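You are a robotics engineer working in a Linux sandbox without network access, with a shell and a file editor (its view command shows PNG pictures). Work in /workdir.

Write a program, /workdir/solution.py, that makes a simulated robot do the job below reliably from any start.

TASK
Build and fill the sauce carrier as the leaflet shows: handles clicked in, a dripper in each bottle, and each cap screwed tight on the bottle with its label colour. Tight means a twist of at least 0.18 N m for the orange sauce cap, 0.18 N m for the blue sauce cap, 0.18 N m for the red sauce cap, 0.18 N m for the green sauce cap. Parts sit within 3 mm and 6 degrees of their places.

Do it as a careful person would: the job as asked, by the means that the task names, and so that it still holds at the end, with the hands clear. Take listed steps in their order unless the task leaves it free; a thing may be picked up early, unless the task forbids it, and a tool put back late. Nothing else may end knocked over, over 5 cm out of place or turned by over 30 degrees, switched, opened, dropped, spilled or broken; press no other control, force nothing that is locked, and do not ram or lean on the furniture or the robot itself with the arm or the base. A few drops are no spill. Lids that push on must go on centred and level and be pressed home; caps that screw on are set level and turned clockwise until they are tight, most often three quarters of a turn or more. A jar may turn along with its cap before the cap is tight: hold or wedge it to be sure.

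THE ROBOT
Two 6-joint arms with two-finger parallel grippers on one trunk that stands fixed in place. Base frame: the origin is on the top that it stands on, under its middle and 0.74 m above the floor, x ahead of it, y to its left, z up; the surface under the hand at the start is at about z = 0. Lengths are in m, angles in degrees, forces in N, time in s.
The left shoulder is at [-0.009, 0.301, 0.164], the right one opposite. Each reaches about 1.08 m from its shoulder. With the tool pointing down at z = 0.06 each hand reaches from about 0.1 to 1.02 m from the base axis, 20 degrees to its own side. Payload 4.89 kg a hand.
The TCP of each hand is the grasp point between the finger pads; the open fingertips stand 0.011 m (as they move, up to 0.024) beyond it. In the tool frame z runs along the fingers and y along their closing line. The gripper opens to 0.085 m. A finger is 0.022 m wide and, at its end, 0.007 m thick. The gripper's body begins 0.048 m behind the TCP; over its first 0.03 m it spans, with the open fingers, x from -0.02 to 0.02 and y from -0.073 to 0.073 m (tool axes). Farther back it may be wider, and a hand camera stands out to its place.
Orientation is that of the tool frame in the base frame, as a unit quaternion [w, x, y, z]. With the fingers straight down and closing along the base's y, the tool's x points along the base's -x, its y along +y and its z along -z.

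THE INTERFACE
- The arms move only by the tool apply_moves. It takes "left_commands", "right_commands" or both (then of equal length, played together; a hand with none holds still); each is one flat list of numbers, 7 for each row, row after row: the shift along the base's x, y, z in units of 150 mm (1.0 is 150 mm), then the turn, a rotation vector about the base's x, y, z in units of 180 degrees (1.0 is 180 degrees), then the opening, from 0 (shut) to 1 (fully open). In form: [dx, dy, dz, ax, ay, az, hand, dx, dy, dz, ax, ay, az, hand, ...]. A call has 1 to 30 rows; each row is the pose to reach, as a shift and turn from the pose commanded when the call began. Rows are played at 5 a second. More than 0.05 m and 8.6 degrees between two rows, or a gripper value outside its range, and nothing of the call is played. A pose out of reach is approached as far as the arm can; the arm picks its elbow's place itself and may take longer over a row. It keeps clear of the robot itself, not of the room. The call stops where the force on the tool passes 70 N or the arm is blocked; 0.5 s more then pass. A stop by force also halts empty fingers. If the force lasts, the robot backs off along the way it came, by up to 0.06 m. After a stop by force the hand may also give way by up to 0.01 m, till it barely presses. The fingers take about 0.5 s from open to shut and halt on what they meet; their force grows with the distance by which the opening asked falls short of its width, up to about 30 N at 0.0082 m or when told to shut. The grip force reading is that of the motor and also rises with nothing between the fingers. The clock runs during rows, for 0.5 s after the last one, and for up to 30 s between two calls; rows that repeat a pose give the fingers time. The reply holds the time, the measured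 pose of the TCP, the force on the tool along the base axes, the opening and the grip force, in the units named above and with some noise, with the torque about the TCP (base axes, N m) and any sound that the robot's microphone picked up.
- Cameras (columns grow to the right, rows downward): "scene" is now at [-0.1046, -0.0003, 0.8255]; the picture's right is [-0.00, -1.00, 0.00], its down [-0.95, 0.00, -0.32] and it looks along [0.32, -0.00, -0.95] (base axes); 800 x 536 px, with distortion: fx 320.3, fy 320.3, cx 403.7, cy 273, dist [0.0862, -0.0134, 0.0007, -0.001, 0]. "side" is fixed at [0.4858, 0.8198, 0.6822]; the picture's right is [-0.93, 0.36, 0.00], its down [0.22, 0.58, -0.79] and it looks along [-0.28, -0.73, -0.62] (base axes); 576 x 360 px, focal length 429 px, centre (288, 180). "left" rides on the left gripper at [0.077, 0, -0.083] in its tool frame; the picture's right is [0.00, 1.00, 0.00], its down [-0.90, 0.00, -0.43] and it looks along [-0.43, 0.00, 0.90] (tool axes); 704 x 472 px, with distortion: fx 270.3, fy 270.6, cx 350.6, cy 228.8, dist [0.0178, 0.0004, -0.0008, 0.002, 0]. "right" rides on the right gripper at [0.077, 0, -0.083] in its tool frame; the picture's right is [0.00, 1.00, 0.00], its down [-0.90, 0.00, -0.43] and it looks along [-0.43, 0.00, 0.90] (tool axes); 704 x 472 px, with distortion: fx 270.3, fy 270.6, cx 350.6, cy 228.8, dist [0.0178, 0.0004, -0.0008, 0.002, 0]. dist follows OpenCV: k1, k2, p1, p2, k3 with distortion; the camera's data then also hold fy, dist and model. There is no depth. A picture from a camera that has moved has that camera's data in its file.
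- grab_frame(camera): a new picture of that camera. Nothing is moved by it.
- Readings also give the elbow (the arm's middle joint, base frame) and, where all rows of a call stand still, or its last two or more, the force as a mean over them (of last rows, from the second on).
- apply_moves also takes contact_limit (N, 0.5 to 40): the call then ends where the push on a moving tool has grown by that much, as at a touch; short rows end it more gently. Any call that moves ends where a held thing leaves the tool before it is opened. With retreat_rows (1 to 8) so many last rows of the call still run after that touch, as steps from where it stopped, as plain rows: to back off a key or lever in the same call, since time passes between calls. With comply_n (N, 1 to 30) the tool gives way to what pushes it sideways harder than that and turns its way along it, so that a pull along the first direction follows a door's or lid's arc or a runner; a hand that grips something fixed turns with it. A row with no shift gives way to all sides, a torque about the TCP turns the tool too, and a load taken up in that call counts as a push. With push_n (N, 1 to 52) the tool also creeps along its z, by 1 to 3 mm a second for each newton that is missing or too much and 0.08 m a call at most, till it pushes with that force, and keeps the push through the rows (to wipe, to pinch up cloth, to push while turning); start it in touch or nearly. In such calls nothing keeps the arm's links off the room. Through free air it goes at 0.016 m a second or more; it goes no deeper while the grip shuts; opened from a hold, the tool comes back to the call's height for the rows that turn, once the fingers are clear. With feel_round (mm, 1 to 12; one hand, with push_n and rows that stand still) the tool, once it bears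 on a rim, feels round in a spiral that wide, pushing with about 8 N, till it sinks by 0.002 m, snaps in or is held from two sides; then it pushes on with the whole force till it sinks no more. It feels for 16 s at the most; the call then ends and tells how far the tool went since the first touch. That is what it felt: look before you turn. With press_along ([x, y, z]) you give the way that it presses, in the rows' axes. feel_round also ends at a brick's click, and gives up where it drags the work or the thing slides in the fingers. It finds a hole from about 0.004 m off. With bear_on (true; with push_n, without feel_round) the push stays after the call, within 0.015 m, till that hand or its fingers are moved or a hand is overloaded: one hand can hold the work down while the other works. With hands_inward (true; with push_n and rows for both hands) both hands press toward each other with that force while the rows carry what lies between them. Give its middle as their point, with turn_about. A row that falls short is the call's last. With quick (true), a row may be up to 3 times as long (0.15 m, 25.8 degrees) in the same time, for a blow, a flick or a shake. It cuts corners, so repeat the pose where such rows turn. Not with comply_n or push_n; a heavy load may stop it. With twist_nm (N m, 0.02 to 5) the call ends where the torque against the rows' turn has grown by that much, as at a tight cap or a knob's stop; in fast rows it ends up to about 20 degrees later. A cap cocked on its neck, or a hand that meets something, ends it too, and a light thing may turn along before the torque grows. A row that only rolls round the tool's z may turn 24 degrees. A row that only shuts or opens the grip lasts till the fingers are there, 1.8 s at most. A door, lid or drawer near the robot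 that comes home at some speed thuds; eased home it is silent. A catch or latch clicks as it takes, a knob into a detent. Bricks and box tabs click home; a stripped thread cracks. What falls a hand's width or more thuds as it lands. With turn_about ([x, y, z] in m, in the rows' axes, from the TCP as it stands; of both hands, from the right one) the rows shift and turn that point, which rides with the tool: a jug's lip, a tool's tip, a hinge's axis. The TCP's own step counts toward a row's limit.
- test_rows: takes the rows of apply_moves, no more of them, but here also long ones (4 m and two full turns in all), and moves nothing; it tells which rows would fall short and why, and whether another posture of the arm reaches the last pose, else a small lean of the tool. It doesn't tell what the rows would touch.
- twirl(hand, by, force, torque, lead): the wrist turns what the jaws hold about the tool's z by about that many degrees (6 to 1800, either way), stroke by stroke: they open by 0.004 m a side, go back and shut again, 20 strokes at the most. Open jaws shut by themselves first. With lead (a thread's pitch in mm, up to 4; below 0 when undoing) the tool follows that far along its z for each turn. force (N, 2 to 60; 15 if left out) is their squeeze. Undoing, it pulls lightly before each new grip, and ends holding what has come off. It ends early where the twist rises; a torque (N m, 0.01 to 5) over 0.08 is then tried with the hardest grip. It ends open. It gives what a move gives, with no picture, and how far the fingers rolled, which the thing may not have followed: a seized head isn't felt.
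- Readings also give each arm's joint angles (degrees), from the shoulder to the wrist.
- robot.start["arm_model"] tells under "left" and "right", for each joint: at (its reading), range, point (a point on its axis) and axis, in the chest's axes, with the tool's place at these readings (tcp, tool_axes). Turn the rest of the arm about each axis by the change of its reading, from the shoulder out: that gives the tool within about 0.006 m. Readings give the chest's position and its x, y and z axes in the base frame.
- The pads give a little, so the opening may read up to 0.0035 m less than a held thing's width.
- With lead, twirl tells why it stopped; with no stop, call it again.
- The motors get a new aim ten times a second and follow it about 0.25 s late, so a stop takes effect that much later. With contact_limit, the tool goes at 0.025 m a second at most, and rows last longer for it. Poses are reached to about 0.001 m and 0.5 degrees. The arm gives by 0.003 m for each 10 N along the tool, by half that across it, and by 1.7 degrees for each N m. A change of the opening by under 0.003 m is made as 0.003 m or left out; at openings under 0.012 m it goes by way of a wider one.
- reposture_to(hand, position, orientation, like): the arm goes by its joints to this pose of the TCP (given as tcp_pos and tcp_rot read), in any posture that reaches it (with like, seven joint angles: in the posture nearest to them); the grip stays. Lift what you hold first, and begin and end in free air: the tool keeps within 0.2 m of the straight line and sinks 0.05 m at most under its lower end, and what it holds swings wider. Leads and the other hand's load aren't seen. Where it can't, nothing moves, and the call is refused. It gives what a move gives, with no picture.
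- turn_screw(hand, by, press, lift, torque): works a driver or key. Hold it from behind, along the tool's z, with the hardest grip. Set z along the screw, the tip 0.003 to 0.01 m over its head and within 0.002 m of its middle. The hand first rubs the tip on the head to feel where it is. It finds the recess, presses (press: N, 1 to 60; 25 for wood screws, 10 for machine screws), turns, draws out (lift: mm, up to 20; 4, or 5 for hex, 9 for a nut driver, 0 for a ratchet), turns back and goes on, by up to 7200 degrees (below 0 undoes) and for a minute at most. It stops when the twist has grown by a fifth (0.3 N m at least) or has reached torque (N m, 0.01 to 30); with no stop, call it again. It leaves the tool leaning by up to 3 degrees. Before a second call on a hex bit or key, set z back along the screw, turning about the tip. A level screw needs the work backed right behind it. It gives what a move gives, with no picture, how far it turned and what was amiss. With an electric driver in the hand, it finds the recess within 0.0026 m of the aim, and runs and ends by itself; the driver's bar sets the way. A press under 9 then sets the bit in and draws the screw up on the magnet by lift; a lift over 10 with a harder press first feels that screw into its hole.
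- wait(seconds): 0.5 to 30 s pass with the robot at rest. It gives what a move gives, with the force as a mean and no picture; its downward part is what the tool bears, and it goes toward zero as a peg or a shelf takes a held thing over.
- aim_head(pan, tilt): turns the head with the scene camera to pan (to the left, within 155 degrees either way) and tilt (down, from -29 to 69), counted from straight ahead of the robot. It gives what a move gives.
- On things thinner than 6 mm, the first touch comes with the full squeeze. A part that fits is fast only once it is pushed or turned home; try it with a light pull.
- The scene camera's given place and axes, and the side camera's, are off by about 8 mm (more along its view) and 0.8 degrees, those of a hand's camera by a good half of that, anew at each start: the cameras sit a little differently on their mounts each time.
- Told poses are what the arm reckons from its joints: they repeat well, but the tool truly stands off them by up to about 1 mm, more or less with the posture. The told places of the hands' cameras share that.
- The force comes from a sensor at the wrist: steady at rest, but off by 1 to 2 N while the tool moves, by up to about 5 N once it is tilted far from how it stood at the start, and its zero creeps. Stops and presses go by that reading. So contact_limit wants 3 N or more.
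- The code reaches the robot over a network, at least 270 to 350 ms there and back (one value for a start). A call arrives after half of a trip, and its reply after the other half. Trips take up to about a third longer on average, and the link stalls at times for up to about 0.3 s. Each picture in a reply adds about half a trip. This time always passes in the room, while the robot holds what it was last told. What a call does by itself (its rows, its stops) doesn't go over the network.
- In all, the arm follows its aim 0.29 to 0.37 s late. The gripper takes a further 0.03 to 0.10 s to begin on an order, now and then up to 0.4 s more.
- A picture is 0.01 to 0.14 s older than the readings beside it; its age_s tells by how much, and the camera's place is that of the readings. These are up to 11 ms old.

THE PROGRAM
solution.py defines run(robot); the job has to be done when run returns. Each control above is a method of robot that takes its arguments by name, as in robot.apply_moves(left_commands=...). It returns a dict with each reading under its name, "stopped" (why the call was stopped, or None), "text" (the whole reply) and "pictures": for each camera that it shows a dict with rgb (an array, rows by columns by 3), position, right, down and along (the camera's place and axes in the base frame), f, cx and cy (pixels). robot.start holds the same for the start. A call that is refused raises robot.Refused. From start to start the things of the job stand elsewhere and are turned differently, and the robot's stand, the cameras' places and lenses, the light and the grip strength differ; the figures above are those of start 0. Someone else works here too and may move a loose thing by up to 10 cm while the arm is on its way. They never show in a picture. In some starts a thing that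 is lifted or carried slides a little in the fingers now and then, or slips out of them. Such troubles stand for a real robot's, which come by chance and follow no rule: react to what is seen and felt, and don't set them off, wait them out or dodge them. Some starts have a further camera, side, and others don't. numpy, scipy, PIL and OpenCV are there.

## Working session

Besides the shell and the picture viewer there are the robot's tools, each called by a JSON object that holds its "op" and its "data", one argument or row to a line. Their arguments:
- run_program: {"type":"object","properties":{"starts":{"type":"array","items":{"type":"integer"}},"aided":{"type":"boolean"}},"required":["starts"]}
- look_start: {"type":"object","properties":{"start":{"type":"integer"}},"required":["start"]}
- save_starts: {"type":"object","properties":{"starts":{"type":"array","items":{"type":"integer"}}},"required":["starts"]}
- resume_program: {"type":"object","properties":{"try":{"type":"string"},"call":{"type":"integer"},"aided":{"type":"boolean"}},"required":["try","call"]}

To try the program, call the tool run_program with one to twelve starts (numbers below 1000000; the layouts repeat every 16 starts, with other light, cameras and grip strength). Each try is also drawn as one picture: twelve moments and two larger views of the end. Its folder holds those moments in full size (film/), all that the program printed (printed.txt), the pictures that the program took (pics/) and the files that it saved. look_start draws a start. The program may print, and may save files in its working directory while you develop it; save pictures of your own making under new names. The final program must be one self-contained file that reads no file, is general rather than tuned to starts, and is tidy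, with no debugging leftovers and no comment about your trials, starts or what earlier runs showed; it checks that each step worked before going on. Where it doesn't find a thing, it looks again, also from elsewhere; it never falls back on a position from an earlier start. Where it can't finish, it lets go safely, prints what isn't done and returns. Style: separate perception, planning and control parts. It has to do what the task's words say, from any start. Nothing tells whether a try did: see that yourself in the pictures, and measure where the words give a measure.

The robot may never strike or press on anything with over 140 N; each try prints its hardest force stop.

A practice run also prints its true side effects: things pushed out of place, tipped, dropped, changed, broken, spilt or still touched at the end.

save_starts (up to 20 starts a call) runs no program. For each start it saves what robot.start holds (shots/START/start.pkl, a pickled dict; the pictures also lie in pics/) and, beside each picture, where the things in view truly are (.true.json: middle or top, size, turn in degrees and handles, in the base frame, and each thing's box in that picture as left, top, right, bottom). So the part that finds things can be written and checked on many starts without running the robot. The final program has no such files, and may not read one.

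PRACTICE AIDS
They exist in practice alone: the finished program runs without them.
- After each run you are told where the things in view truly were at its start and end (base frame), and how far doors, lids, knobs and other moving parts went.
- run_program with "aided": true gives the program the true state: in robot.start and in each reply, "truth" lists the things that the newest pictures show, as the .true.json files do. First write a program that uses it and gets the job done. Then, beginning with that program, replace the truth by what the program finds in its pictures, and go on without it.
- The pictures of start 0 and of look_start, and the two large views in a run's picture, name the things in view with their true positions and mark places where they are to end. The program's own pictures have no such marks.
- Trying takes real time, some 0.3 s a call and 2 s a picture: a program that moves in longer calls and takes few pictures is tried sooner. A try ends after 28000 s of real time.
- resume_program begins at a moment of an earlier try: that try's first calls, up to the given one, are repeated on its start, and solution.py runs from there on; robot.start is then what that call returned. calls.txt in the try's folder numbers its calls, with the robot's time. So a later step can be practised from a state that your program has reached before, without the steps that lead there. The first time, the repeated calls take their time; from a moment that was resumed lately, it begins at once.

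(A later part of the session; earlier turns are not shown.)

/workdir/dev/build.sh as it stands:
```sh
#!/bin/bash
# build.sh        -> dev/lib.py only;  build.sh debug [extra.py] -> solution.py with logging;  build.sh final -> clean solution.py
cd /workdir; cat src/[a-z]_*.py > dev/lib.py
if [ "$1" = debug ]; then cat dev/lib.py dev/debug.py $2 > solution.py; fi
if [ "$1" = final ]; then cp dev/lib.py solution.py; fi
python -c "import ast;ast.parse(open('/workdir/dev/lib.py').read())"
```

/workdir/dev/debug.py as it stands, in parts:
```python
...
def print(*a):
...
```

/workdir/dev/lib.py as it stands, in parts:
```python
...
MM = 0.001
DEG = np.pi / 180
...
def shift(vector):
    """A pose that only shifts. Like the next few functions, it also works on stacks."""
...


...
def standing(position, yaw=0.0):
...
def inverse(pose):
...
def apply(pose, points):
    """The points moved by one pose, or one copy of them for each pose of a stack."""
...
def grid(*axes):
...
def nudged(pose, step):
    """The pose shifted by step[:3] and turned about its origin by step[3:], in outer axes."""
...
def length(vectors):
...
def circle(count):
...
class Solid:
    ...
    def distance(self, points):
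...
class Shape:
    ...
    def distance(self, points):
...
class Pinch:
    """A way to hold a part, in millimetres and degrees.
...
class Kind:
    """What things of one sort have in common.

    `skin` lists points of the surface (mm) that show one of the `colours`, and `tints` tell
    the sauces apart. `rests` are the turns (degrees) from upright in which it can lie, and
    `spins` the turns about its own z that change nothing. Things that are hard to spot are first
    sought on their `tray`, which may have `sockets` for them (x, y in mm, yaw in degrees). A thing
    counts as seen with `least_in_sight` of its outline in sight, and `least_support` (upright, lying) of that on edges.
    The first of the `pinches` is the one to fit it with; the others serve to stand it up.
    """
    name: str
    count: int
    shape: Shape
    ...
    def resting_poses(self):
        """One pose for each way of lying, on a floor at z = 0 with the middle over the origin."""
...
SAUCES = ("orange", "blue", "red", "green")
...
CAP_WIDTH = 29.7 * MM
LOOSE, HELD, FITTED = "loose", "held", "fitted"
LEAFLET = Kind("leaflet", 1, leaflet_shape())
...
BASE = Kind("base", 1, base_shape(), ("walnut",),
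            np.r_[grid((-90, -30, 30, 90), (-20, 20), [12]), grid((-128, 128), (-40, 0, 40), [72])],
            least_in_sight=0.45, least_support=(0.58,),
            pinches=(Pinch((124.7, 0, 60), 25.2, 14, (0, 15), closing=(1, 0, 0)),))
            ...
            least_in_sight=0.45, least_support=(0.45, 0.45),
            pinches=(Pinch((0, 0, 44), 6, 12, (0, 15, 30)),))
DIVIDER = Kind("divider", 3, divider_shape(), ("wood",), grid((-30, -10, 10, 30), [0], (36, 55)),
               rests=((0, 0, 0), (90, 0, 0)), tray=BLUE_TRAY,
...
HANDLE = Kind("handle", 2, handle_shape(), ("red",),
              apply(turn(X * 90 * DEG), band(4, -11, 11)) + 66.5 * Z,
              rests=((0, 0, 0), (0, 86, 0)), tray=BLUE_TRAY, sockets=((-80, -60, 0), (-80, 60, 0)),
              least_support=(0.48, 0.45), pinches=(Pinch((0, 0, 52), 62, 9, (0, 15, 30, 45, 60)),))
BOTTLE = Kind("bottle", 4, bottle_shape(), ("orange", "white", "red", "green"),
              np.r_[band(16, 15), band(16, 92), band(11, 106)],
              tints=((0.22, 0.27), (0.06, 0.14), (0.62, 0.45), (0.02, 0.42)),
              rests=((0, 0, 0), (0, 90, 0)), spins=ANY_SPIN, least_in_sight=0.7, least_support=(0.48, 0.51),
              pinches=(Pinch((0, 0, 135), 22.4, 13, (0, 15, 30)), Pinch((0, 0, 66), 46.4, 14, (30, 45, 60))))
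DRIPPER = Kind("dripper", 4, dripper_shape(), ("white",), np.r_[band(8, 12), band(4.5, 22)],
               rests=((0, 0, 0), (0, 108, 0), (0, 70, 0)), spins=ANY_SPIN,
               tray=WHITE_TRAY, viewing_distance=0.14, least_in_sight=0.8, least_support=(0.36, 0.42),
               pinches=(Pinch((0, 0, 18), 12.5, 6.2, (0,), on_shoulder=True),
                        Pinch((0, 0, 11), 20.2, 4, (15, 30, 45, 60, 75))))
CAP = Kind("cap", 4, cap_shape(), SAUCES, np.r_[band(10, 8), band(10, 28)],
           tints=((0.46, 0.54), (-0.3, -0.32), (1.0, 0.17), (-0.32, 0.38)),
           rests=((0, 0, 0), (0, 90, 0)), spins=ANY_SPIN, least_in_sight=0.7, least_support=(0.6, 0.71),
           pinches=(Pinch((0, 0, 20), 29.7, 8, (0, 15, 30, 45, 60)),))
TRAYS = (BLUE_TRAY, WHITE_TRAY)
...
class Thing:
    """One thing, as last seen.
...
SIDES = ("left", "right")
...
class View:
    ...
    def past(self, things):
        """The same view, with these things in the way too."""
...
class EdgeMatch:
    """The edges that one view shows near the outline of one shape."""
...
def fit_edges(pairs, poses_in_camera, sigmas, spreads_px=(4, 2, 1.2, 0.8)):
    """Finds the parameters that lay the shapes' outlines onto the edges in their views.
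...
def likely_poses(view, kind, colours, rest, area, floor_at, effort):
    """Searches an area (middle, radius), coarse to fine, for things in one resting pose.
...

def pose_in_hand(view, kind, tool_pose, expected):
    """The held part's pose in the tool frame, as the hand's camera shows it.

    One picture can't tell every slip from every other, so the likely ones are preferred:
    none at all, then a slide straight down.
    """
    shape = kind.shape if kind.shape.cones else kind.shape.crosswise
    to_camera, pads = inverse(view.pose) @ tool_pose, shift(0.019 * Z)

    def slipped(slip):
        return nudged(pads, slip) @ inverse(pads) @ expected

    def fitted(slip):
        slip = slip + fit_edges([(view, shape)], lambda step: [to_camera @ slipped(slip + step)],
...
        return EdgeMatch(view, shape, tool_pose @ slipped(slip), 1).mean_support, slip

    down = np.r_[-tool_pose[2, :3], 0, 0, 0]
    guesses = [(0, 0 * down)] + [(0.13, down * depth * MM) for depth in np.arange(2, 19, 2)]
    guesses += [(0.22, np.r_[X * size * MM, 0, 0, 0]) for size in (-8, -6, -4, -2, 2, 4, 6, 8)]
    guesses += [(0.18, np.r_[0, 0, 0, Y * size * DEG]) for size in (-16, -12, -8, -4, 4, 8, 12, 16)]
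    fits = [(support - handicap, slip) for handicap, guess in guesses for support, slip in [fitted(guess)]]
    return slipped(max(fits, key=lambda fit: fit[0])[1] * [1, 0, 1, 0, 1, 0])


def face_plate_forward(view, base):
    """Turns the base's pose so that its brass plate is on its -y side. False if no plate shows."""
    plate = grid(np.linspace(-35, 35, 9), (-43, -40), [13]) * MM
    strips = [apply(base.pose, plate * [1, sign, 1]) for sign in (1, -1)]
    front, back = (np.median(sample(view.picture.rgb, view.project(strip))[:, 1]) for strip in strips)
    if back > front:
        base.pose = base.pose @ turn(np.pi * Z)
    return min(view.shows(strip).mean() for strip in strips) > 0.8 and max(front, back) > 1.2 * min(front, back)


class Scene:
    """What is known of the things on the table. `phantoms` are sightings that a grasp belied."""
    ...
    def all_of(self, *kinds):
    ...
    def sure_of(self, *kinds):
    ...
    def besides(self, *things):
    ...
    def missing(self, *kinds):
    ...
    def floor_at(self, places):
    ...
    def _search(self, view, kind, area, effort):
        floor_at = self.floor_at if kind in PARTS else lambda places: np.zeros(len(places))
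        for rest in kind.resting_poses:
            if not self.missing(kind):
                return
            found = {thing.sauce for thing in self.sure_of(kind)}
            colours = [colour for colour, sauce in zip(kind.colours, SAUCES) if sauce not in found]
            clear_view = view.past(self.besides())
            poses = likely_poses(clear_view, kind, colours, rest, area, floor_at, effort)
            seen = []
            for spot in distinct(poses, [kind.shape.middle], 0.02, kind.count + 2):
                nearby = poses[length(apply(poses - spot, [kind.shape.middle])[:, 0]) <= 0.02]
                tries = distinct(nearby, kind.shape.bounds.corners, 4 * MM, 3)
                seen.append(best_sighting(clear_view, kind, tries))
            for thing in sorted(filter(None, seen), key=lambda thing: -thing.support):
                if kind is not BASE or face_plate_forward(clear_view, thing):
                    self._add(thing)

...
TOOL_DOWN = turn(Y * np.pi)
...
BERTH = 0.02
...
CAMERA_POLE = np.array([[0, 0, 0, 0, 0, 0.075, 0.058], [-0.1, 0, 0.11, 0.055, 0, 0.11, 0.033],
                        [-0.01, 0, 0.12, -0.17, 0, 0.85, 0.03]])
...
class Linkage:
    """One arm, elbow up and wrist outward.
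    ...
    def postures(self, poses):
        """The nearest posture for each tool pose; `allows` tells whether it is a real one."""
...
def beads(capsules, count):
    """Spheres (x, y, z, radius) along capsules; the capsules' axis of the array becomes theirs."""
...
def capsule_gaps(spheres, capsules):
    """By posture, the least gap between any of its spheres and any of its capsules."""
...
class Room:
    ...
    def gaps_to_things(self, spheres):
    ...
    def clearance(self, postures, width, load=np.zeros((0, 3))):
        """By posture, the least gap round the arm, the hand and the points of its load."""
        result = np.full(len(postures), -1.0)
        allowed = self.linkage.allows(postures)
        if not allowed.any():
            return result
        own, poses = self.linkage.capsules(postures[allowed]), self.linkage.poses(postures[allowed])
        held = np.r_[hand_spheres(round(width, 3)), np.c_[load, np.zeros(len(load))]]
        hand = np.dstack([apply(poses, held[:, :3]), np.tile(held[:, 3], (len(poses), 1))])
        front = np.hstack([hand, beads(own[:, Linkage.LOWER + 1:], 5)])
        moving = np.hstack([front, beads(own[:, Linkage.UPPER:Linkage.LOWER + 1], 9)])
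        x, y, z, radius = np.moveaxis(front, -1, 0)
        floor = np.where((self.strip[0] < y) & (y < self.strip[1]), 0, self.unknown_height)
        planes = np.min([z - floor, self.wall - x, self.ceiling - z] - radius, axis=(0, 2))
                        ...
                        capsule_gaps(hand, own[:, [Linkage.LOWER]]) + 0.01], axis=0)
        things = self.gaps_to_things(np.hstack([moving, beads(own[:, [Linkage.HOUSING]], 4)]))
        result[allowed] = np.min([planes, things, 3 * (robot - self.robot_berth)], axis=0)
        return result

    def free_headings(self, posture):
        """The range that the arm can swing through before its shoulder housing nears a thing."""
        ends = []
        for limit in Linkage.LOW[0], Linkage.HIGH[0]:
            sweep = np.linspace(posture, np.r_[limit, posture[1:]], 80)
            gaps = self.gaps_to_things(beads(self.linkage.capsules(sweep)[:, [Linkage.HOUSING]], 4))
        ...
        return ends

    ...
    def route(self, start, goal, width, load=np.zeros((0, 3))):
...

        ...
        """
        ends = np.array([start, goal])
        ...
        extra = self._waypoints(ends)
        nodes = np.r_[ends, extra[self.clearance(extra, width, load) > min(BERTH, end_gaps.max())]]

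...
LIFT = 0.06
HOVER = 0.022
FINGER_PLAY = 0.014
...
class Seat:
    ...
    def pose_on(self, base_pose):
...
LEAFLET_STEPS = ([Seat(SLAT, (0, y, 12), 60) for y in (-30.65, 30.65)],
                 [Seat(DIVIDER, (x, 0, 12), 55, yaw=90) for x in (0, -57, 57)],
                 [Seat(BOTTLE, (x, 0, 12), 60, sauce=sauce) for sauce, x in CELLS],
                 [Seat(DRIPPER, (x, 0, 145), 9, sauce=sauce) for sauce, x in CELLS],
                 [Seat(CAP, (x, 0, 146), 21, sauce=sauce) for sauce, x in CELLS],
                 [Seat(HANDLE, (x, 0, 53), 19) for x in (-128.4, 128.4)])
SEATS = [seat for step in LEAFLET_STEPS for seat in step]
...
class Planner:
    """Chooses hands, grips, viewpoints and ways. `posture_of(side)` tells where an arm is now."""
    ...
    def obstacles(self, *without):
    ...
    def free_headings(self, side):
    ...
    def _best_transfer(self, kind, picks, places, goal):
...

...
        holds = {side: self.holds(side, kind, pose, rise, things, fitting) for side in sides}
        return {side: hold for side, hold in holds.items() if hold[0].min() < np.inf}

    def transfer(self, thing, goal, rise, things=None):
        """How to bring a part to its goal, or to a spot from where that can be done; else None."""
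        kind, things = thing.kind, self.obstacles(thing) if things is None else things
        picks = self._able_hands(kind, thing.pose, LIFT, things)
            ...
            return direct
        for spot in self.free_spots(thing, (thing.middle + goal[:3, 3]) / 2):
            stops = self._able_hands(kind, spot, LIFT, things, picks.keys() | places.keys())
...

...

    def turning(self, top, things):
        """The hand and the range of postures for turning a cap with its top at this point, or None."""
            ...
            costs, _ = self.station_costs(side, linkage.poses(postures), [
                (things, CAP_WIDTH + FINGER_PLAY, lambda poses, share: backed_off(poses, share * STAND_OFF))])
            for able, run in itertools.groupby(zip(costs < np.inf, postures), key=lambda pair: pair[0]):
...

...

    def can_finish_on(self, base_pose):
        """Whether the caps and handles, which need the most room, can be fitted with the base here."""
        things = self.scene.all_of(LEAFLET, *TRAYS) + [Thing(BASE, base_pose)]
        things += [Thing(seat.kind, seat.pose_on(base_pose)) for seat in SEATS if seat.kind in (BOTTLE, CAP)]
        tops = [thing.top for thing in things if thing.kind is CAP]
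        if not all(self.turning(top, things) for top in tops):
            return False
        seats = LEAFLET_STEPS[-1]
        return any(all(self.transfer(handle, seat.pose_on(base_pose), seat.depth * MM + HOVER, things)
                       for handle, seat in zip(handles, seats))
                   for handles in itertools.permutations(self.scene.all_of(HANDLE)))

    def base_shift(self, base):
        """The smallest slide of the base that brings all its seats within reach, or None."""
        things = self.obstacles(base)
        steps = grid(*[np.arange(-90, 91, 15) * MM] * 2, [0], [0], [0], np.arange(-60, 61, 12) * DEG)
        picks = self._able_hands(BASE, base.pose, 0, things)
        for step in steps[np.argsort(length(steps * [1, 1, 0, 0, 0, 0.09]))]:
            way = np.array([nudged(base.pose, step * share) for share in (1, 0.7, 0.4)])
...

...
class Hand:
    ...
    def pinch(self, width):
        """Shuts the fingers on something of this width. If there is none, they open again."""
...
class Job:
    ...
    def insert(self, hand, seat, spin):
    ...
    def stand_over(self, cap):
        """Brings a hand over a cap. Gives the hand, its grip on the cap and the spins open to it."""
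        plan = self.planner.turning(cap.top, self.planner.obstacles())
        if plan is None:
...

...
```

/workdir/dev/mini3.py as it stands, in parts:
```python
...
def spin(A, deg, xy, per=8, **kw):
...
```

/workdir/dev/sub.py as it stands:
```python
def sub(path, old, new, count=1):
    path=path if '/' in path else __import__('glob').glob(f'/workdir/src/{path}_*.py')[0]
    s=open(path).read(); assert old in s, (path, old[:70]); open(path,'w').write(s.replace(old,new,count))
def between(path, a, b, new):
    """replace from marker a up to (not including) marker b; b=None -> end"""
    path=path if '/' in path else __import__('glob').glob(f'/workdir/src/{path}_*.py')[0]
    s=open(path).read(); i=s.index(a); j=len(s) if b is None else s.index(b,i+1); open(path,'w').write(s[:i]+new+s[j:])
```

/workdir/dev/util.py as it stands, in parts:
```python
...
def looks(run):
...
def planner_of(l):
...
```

View /workdir/pics/a.png

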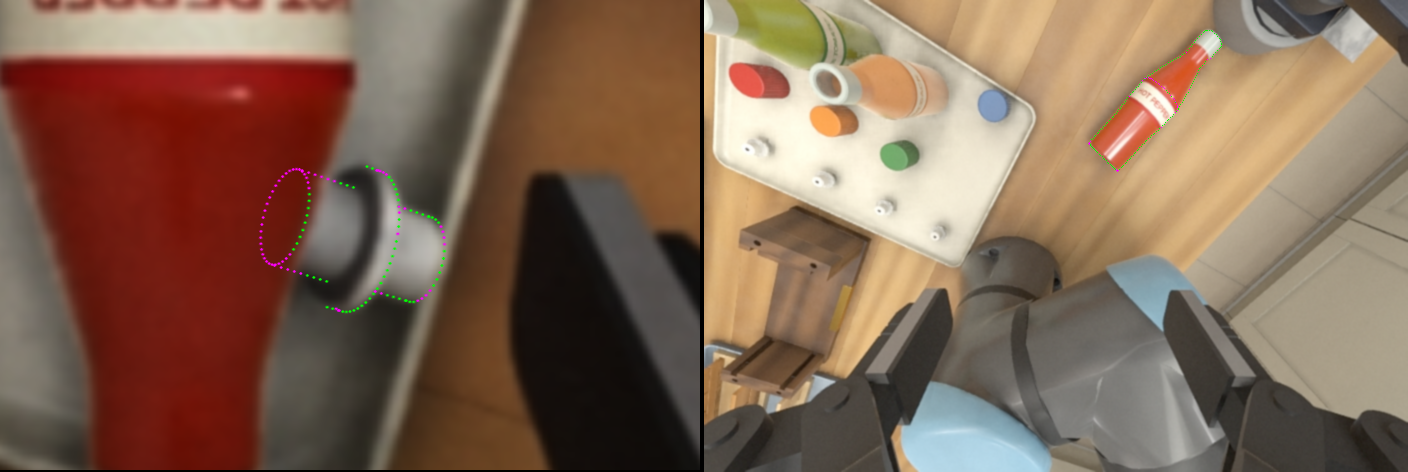

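```bash
cd /workdir && python - <<'E'
import sys; sys.path.insert(0,'dev')
from sub import *
# in-hand
between('e','def pose_in_hand','def face_plate','''def pose_in_hand(view, kind, tool_pose, expected):
    """The held part's pose in the tool frame, as the hand's camera shows it.

    The part may have slid down or tilted between the pads. Either has to show clearly.
    """
    shape = kind.shape if kind.shape.cones else kind.shape.crosswise
    to_camera, pads = inverse(view.pose) @ tool_pose, shift(0.018 * Z)

    def slipped(slip):
        return nudged(pads, slip) @ inverse(pads) @ expected

    def fitted(slide, tilt):
        slip = np.r_[-slide * tool_pose[2, :3], tilt * Y]
        step = fit_edges([(view, shape)], lambda step: [to_camera @ slipped(slip + step)],
                         [0.25 * MM, 0.4 * MM, 0.4 * MM, 0, 1.5 * DEG, 0], (2, 1.2))
        support = EdgeMatch(view, shape, tool_pose @ slipped(slip + step), 1).mean_support
        if tilt or abs(step[4]) > 2.5 * DEG:
            slip[4] += step[4]
        return support - 0.14 * bool(slide) - 0.18 * bool(tilt), slip

    fits = [fitted(slide, 0) for slide in np.arange(0, 18, 1.5) * MM]
    fits += [fitted(0, sign * tilt) for tilt in np.arange(4, 21, 4) * DEG for sign in (1, -1)]
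    return slipped(max(fits, key=lambda fit: fit[0])[1])


''')
# colours
between('e','''        for rest in kind.resting_poses:
            if not self.missing(kind):''','''            seen = []
''','''        found = {thing.sauce for thing in self.sure_of(kind)}
        palettes = [([colour for colour, sauce in zip(kind.colours, SAUCES) if sauce not in found], effort)]
        palettes += [([colour], effort / 5) for colour, sauce in zip(kind.colours, SAUCES) if sauce in found]
        for rest, (colours, trials) in itertools.product(kind.resting_poses, palettes):
            if not self.missing(kind):
                return
            clear_view = view.past(self.besides())
            poses = likely_poses(clear_view, kind, colours, rest, area, floor_at, trials)
''')
# housing
sub('f','''        things = self.gaps_to_things(np.hstack([moving, beads(own[:, [Linkage.HOUSING]], 4)]))
        result[allowed] = np.min([planes, things, 3''','''        result[allowed] = np.min([planes, self.gaps_to_things(moving), 3''')
sub('f','posture[1:]], 80)','posture[1:]], 240)')
sub('f','''        nodes = np.r_[ends, extra[''','''        low, high = self.free_headings(start) + np.array([-3, 3]) * DEG
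        if not low < goal[0] < high:
            return None
        extra[:, 0] = np.clip(extra[:, 0], low, high)
        nodes = np.r_[ends, extra[''')
# relay chains
between('g','''        for spot in self.free_spots(thing''','''    def turning''','''        for steps in range(1, len(kind.rests) + 1):
            for spot in self.free_spots(thing, (thing.middle + goal[:3, 3]) / 2, kind.resting_poses[steps - 1]):
                first_leg = self._relay(kind, picks, places, things, spot, kind.resting_poses[:steps])
                if first_leg:
                    return first_leg
        return None

    def _relay(self, kind, picks, places, things, spot, rests):
        """The first move of a way on which the part is set down on the spot in these rests, last first."""
        for yaw in np.arange(1 if rests[0][2, 2] > 0.99 else 8) * 45 * DEG:
            pose = standing(spot, yaw) @ rests[0]
            stops = self._able_hands(kind, pose, LIFT, things)
            if self._best_transfer(kind, stops, places, None):
                first_leg = (self._relay(kind, picks, stops, things, spot, rests[1:]) if len(rests) > 1
                             else self._best_transfer(kind, picks, stops, pose))
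                if first_leg:
                    return first_leg
        return None

    def free_spots(self, thing, near, rest):
        """Spots on the bare table or a tray with room for a part in this rest, the nearest first."""
        sides = [linkage.shoulder[1] for linkage in self.linkages.values()]
        spots = grid(np.arange(0.05, 0.46, 0.05), np.arange(min(sides), max(sides), 0.05), [0])
        spots[:, 2] = self.scene.floor_at(spots)
        girth = length(apply(rest, thing.kind.shape.corners)[:, :2]).max() + 0.012
        probes = spots[:, None] + np.vstack([circle(24) * girth * share for share in np.linspace(0, 1, 8)]) + 5 * MM * Z
        free = capsule_gaps(np.c_[spots, spots[:, 2] + girth][:, None], CAMERA_POLE) > BERTH
        for other in self.obstacles(thing):
            free &= other.distance(probes).min(axis=1) > 4 * MM
        spots = spots[free]
        return spots[np.argsort(length(spots - near))[:30]]

''')
sub('g','''    def _able_hands(self, kind, pose, rise, things, sides=SIDES, fitting=False):''','''    def _able_hands(self, kind, pose, rise, things, fitting=False):''')
sub('g','things, fitting) for side in sides}','things, fitting) for side in SIDES}')
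sub('g','''    def transfer(self, thing, goal, rise, things=None):''','''    def transfer(self, thing, goal, rise):''')
sub('g','self.obstacles(thing) if things is None else things','self.obstacles(thing)')
between('g','''    def can_finish_on''','''    def base_shift''','''    def can_finish_on(self, base_pose):
        """Whether the caps and handles, which need the most room, can be fitted with the base about here."""
        return all(self._with_filled_base(shift(error) @ base_pose).can_finish() for error in circle(3) * 5 * MM)

    def _with_filled_base(self, base_pose):
        """A planner for the time when the bottles stand in the base, and both arms face it."""
        scene = Scene()
        scene.things = self.scene.all_of(LEAFLET, HANDLE, *TRAYS) + [Thing(BASE, base_pose)]
        scene.things += [Thing(seat.kind, seat.pose_on(base_pose)) for seat in SEATS if seat.kind in (BOTTLE, CAP)]
        return Planner(scene, self.linkages, lambda side: self.linkages[side].postures((base_pose @ TOOL_DOWN)[None])[0])

    def can_finish(self):
        seats, base = LEAFLET_STEPS[-1], self.scene.all_of(BASE)[0]
        return (all(self.turning(cap.top) for cap in self.scene.all_of(CAP))
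                and all(self.transfer(handle, seat.pose_on(base.pose), seat.depth * MM + HOVER)
                        for handle in self.scene.all_of(HANDLE) for seat in seats))

''')
sub('g','def turning(self, top, things):','def turning(self, top):')
sub('g','''                (things, CAP_WIDTH + FINGER_PLAY''','''                (self.obstacles(), CAP_WIDTH + FINGER_PLAY''')
sub('i','turning(cap.top, self.planner.obstacles())','turning(cap.top)')
sub('c','''(0, 15, 30)), Pinch((0, 0, 66), 46.4, 14, (30, 45, 60))))''','''(0, 15, 30)),
                       Pinch((0, 0, 66), 46.4, 14, (30, 45, 60, 90, 115))))''')
sub('c','(0, 108, 0), (0, 70, 0))','(0, 70, 0), (0, 110, 0))')
sub('c','''Pinch((0, 0, 11), 20.2, 4, (15, 30, 45, 60, 75))))''','''Pinch((0, 0, 10.7), 20.2, 3, (35, 60, 90, 120)),
                        Pinch((0, 0, 6), 20.2, 3, (90,)), Pinch((0, 0, 15.5), 20.2, 3, (90,))))''')
sub('c','in which it can lie, and','in which it can lie, rising, and')
E
dev/build.sh; cat > /tmp/t.py <<'E'
import sys; sys.path.insert(0,'/workdir/dev')
from util import *
for run,k,sauce in (('017_start4',DRIPPER,'green'),('017_start2',BOTTLE,'red')):
    l=looks(run)[-1]; sc,P=planner_of(l); d=[t for t in sc.all_of(k) if t.state==LOOSE][0]; seat=[s for s in SEATS if s.kind is k and s.sauce==sauce][0]; g=seat.pose_on(sc.all_of(BASE)[0].pose)
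    for i in range(5):
        t0=time.time(); T=P.transfer(d,g,seat.depth*MM+HOVER)
        if not T: print('none',time.time()-t0); break
        print(run,T.side,T.pinch.point,round(T.cost,2),T.goal[:3,3],T.goal[2,2].round(2),'tilts',np.arccos(-(d.pose@T.grip)[2,2])/DEG,np.arccos(-(T.goal@T.spin@T.grip)[2,2])/DEG,round(time.time()-t0,1))
        if T.goal is g: break
        d.pose=T.goal@T.spin
E
python /tmp/t.py; cat dev/t_plan.py
```

```text
017_start4 right (0, 0, 6) 1.86 [ 0.29 -0.12  0.01] 0.34 tilts 17.999999999999986 20.00000000000001 23.7
017_start4 right (0, 0, 10.7) 2.78 [ 0.25 -0.07  0.  ] 1.0 tilts 34.999999999999986 35.0 1.5
017_start4 right (0, 0, 18) 0.66 [0.18 0.02 0.14] 1.0 tilts 0.0 2.091309789151873e-06 0.7
017_start2 left (0, 0, 66) 0.63 [-0.    0.13  0.02] 0.0 tilts 1.2074182697257333e-06 0.0 40.9
017_start2 right (0, 0, 66) 3.36 [0.2  0.38 0.  ] 1.0 tilts 59.99999999999998 30.000000000000018 1.5
017_start2 left (0, 0, 135) 2.21 [0.31 0.56 0.01] 1.0 tilts 29.99999999999999 29.99999999999998 0.7
from util import *
Y0=[0,.15,.6,.15,0,.15,.55,.15,.25,.55,.5,.15,.35,.15,.15,.25]
def true_scene(s):
    S=Scene(); x0=0 if s in (0,2,4,10) else .05; y0=Y0[s]
    truth=json.load(open(f'/workdir/shots/{s}/pics/000_scene.true.json'))
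    truth=truth if isinstance(truth,list) else truth['things']
    S.things=true_things(truth)+[Thing(LEAFLET,shift([.455+x0,y0,0])),Thing(BLUE_TRAY,shift([.285+x0,y0+.3,0])),Thing(WHITE_TRAY,shift([.285+x0,y0-.285,0]))]
    for t in S.things:
        if getattr(t,'tilt',0)>5:
            yaw={0:134,2:-101,4:18}[s]*DEG
            t.pose=standing(np.r_[t.middle[:2],S.floor_at(t.middle[None])],yaw)@t.kind.resting_poses[1]
    bc={0:(.191,-.316,.004),2:(.18,.215,.004),3:(.225,-.17,.004),8:(.112,.017,0),9:(.217,.228,.004),14:(.141,-.137,0)}.get(s,(.14,y0-.33 if y0<.4 else 0.02,0))
    S.things.append(Thing(CAP,shift(bc),sauce='blue'))
    return S
if __name__=='__main__':
  for s in map(int,sys.argv[1:]):
    S=true_scene(s); L={'left':Linkage([.06,.42,.164]),'right':Linkage([.06,-.42,.164])}
    Q={k:np.array([0,.36,.42,0,0,0.]) for k in L}; P=Planner(S,L,Q.get); base=S.all_of(BASE)[0]; t00=time.time()
    ok=P.can_finish_on(base.pose); print('start',s,'can finish',ok,round(time.time()-t00,1),end=' ')
    if not ok:
        tr=P.base_shift(base); print(tr and (tr.side,difference(tr.goal,base.pose)/U),round(time.time()-t00,1),end='')
        if tr: base.pose=tr.goal
    print(); out=[]
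    def go(side,pose,w,load=np.zeros((0,3))):
        Q[OTHER[side]]=P.parking(OTHER[side]); q=L[side].postures(pose[None])[0]
        r=P.room(side).route(Q[side],q,w,load); Q[side]=q; return 'X' if r is None else len(r)
    for step in LEAFLET_STEPS:
        todo=list(step)
        while todo:
            t0=time.time()
            for seat,t in ((seat,t) for seat in todo for t in S.things if seat.takes(t)):
                goal=seat.pose_on(base.pose); tr=P.transfer(t,goal,seat.depth*MM+HOVER)
                if tr: break
            else: out.append(f'!!NO PLAN {[str(x) for x in todo]}'); break
            a=go(tr.side,backed_off(t.pose@tr.grip,STAND_OFF),tr.pinch.width*MM+FINGER_PLAY); Q[tr.side]=L[tr.side].postures(raised(t.pose@tr.grip,LIFT)[None])[0]
            t.state=HELD; direct=tr.goal is goal
            b=go(tr.side,raised(tr.goal@tr.spin@tr.grip,seat.depth*MM+HOVER if direct else LIFT),tr.pinch.width*MM,apply(inverse(tr.grip),t.kind.shape.corners[::max(1,len(t.kind.shape.corners)//50)]))
            t.pose=tr.goal@tr.spin; t.state=FITTED if direct else LOOSE; Q[tr.side]=L[tr.side].postures(backed_off(t.pose@tr.grip,STAND_OFF)[None])[0]
            if direct: todo.remove(seat)
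            lean=np.arccos(np.clip(-tr.grip[2,2],-1,1))/DEG
            out.append(f"{seat.sauce[:1]}{seat.kind.name[:2]}:{tr.side[0].upper()}{'' if lean<1 else round(lean)}{'' if direct else '>RELAY'+str(tr.goal[:2,3])}({a}{b})")
    print('  ',' '.join(out),round(time.time()-t00))
```

```bash
cd /workdir; ls; wc -l src/*.py; ls dev runs 2>/dev/null | head -100
```

```text
dev
pics
runs
shots
solution.py
src
start0
truth16.txt
    23 src/a_head.py
   251 src/b_geometry.py
   268 src/c_kit.py
   252 src/d_vision.py
   322 src/e_finding.py
   221 src/f_arm.py
   286 src/g_plans.py
   180 src/h_hand.py
   400 src/i_job.py
  2203 total
dev:
build.sh
calib0.pkl
calib0.py
debug.py
dims.py
dims2.py
dims3.py
handfit.py
lg.sh
lib.py
mini.py
mini2.py
mini3.py
mini4.py
mont.py
mounts.pkl
par.sh
probe.py
rect.py
resume.sh
show_views.py
slides.py
stats.py
sub.py
t_bundle.py
t_close.py
t_close2.py
t_det.py
t_inhand.py
t_inhand2.py
t_mount.py
t_plan.py
t_scene.py
t_thr.py
t_thr2.py
t_tint.py
util.py

runs:
002_start4
003_start3
004_start3
006_start19
006_start3
006_start35
006_start51
007_start3
008_start3
009_start3
010_start3
011_start3
012_start3
013_start19
013_start3
013_start35
014_start0
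014_start14
014_start2
014_start20
014_start3
014_start4
014_start6
014_start8
014_start9
015_start14
015_start3
016_start1
016_start10
016_start11
016_start12
016_start13
016_start14
016_start15
016_start2
016_start3
016_start5
016_start7
016_start8
017_start0
017_start11
017_start15
017_start2
017_start4
017_start5
017_start6
017_start9
018_start0
```

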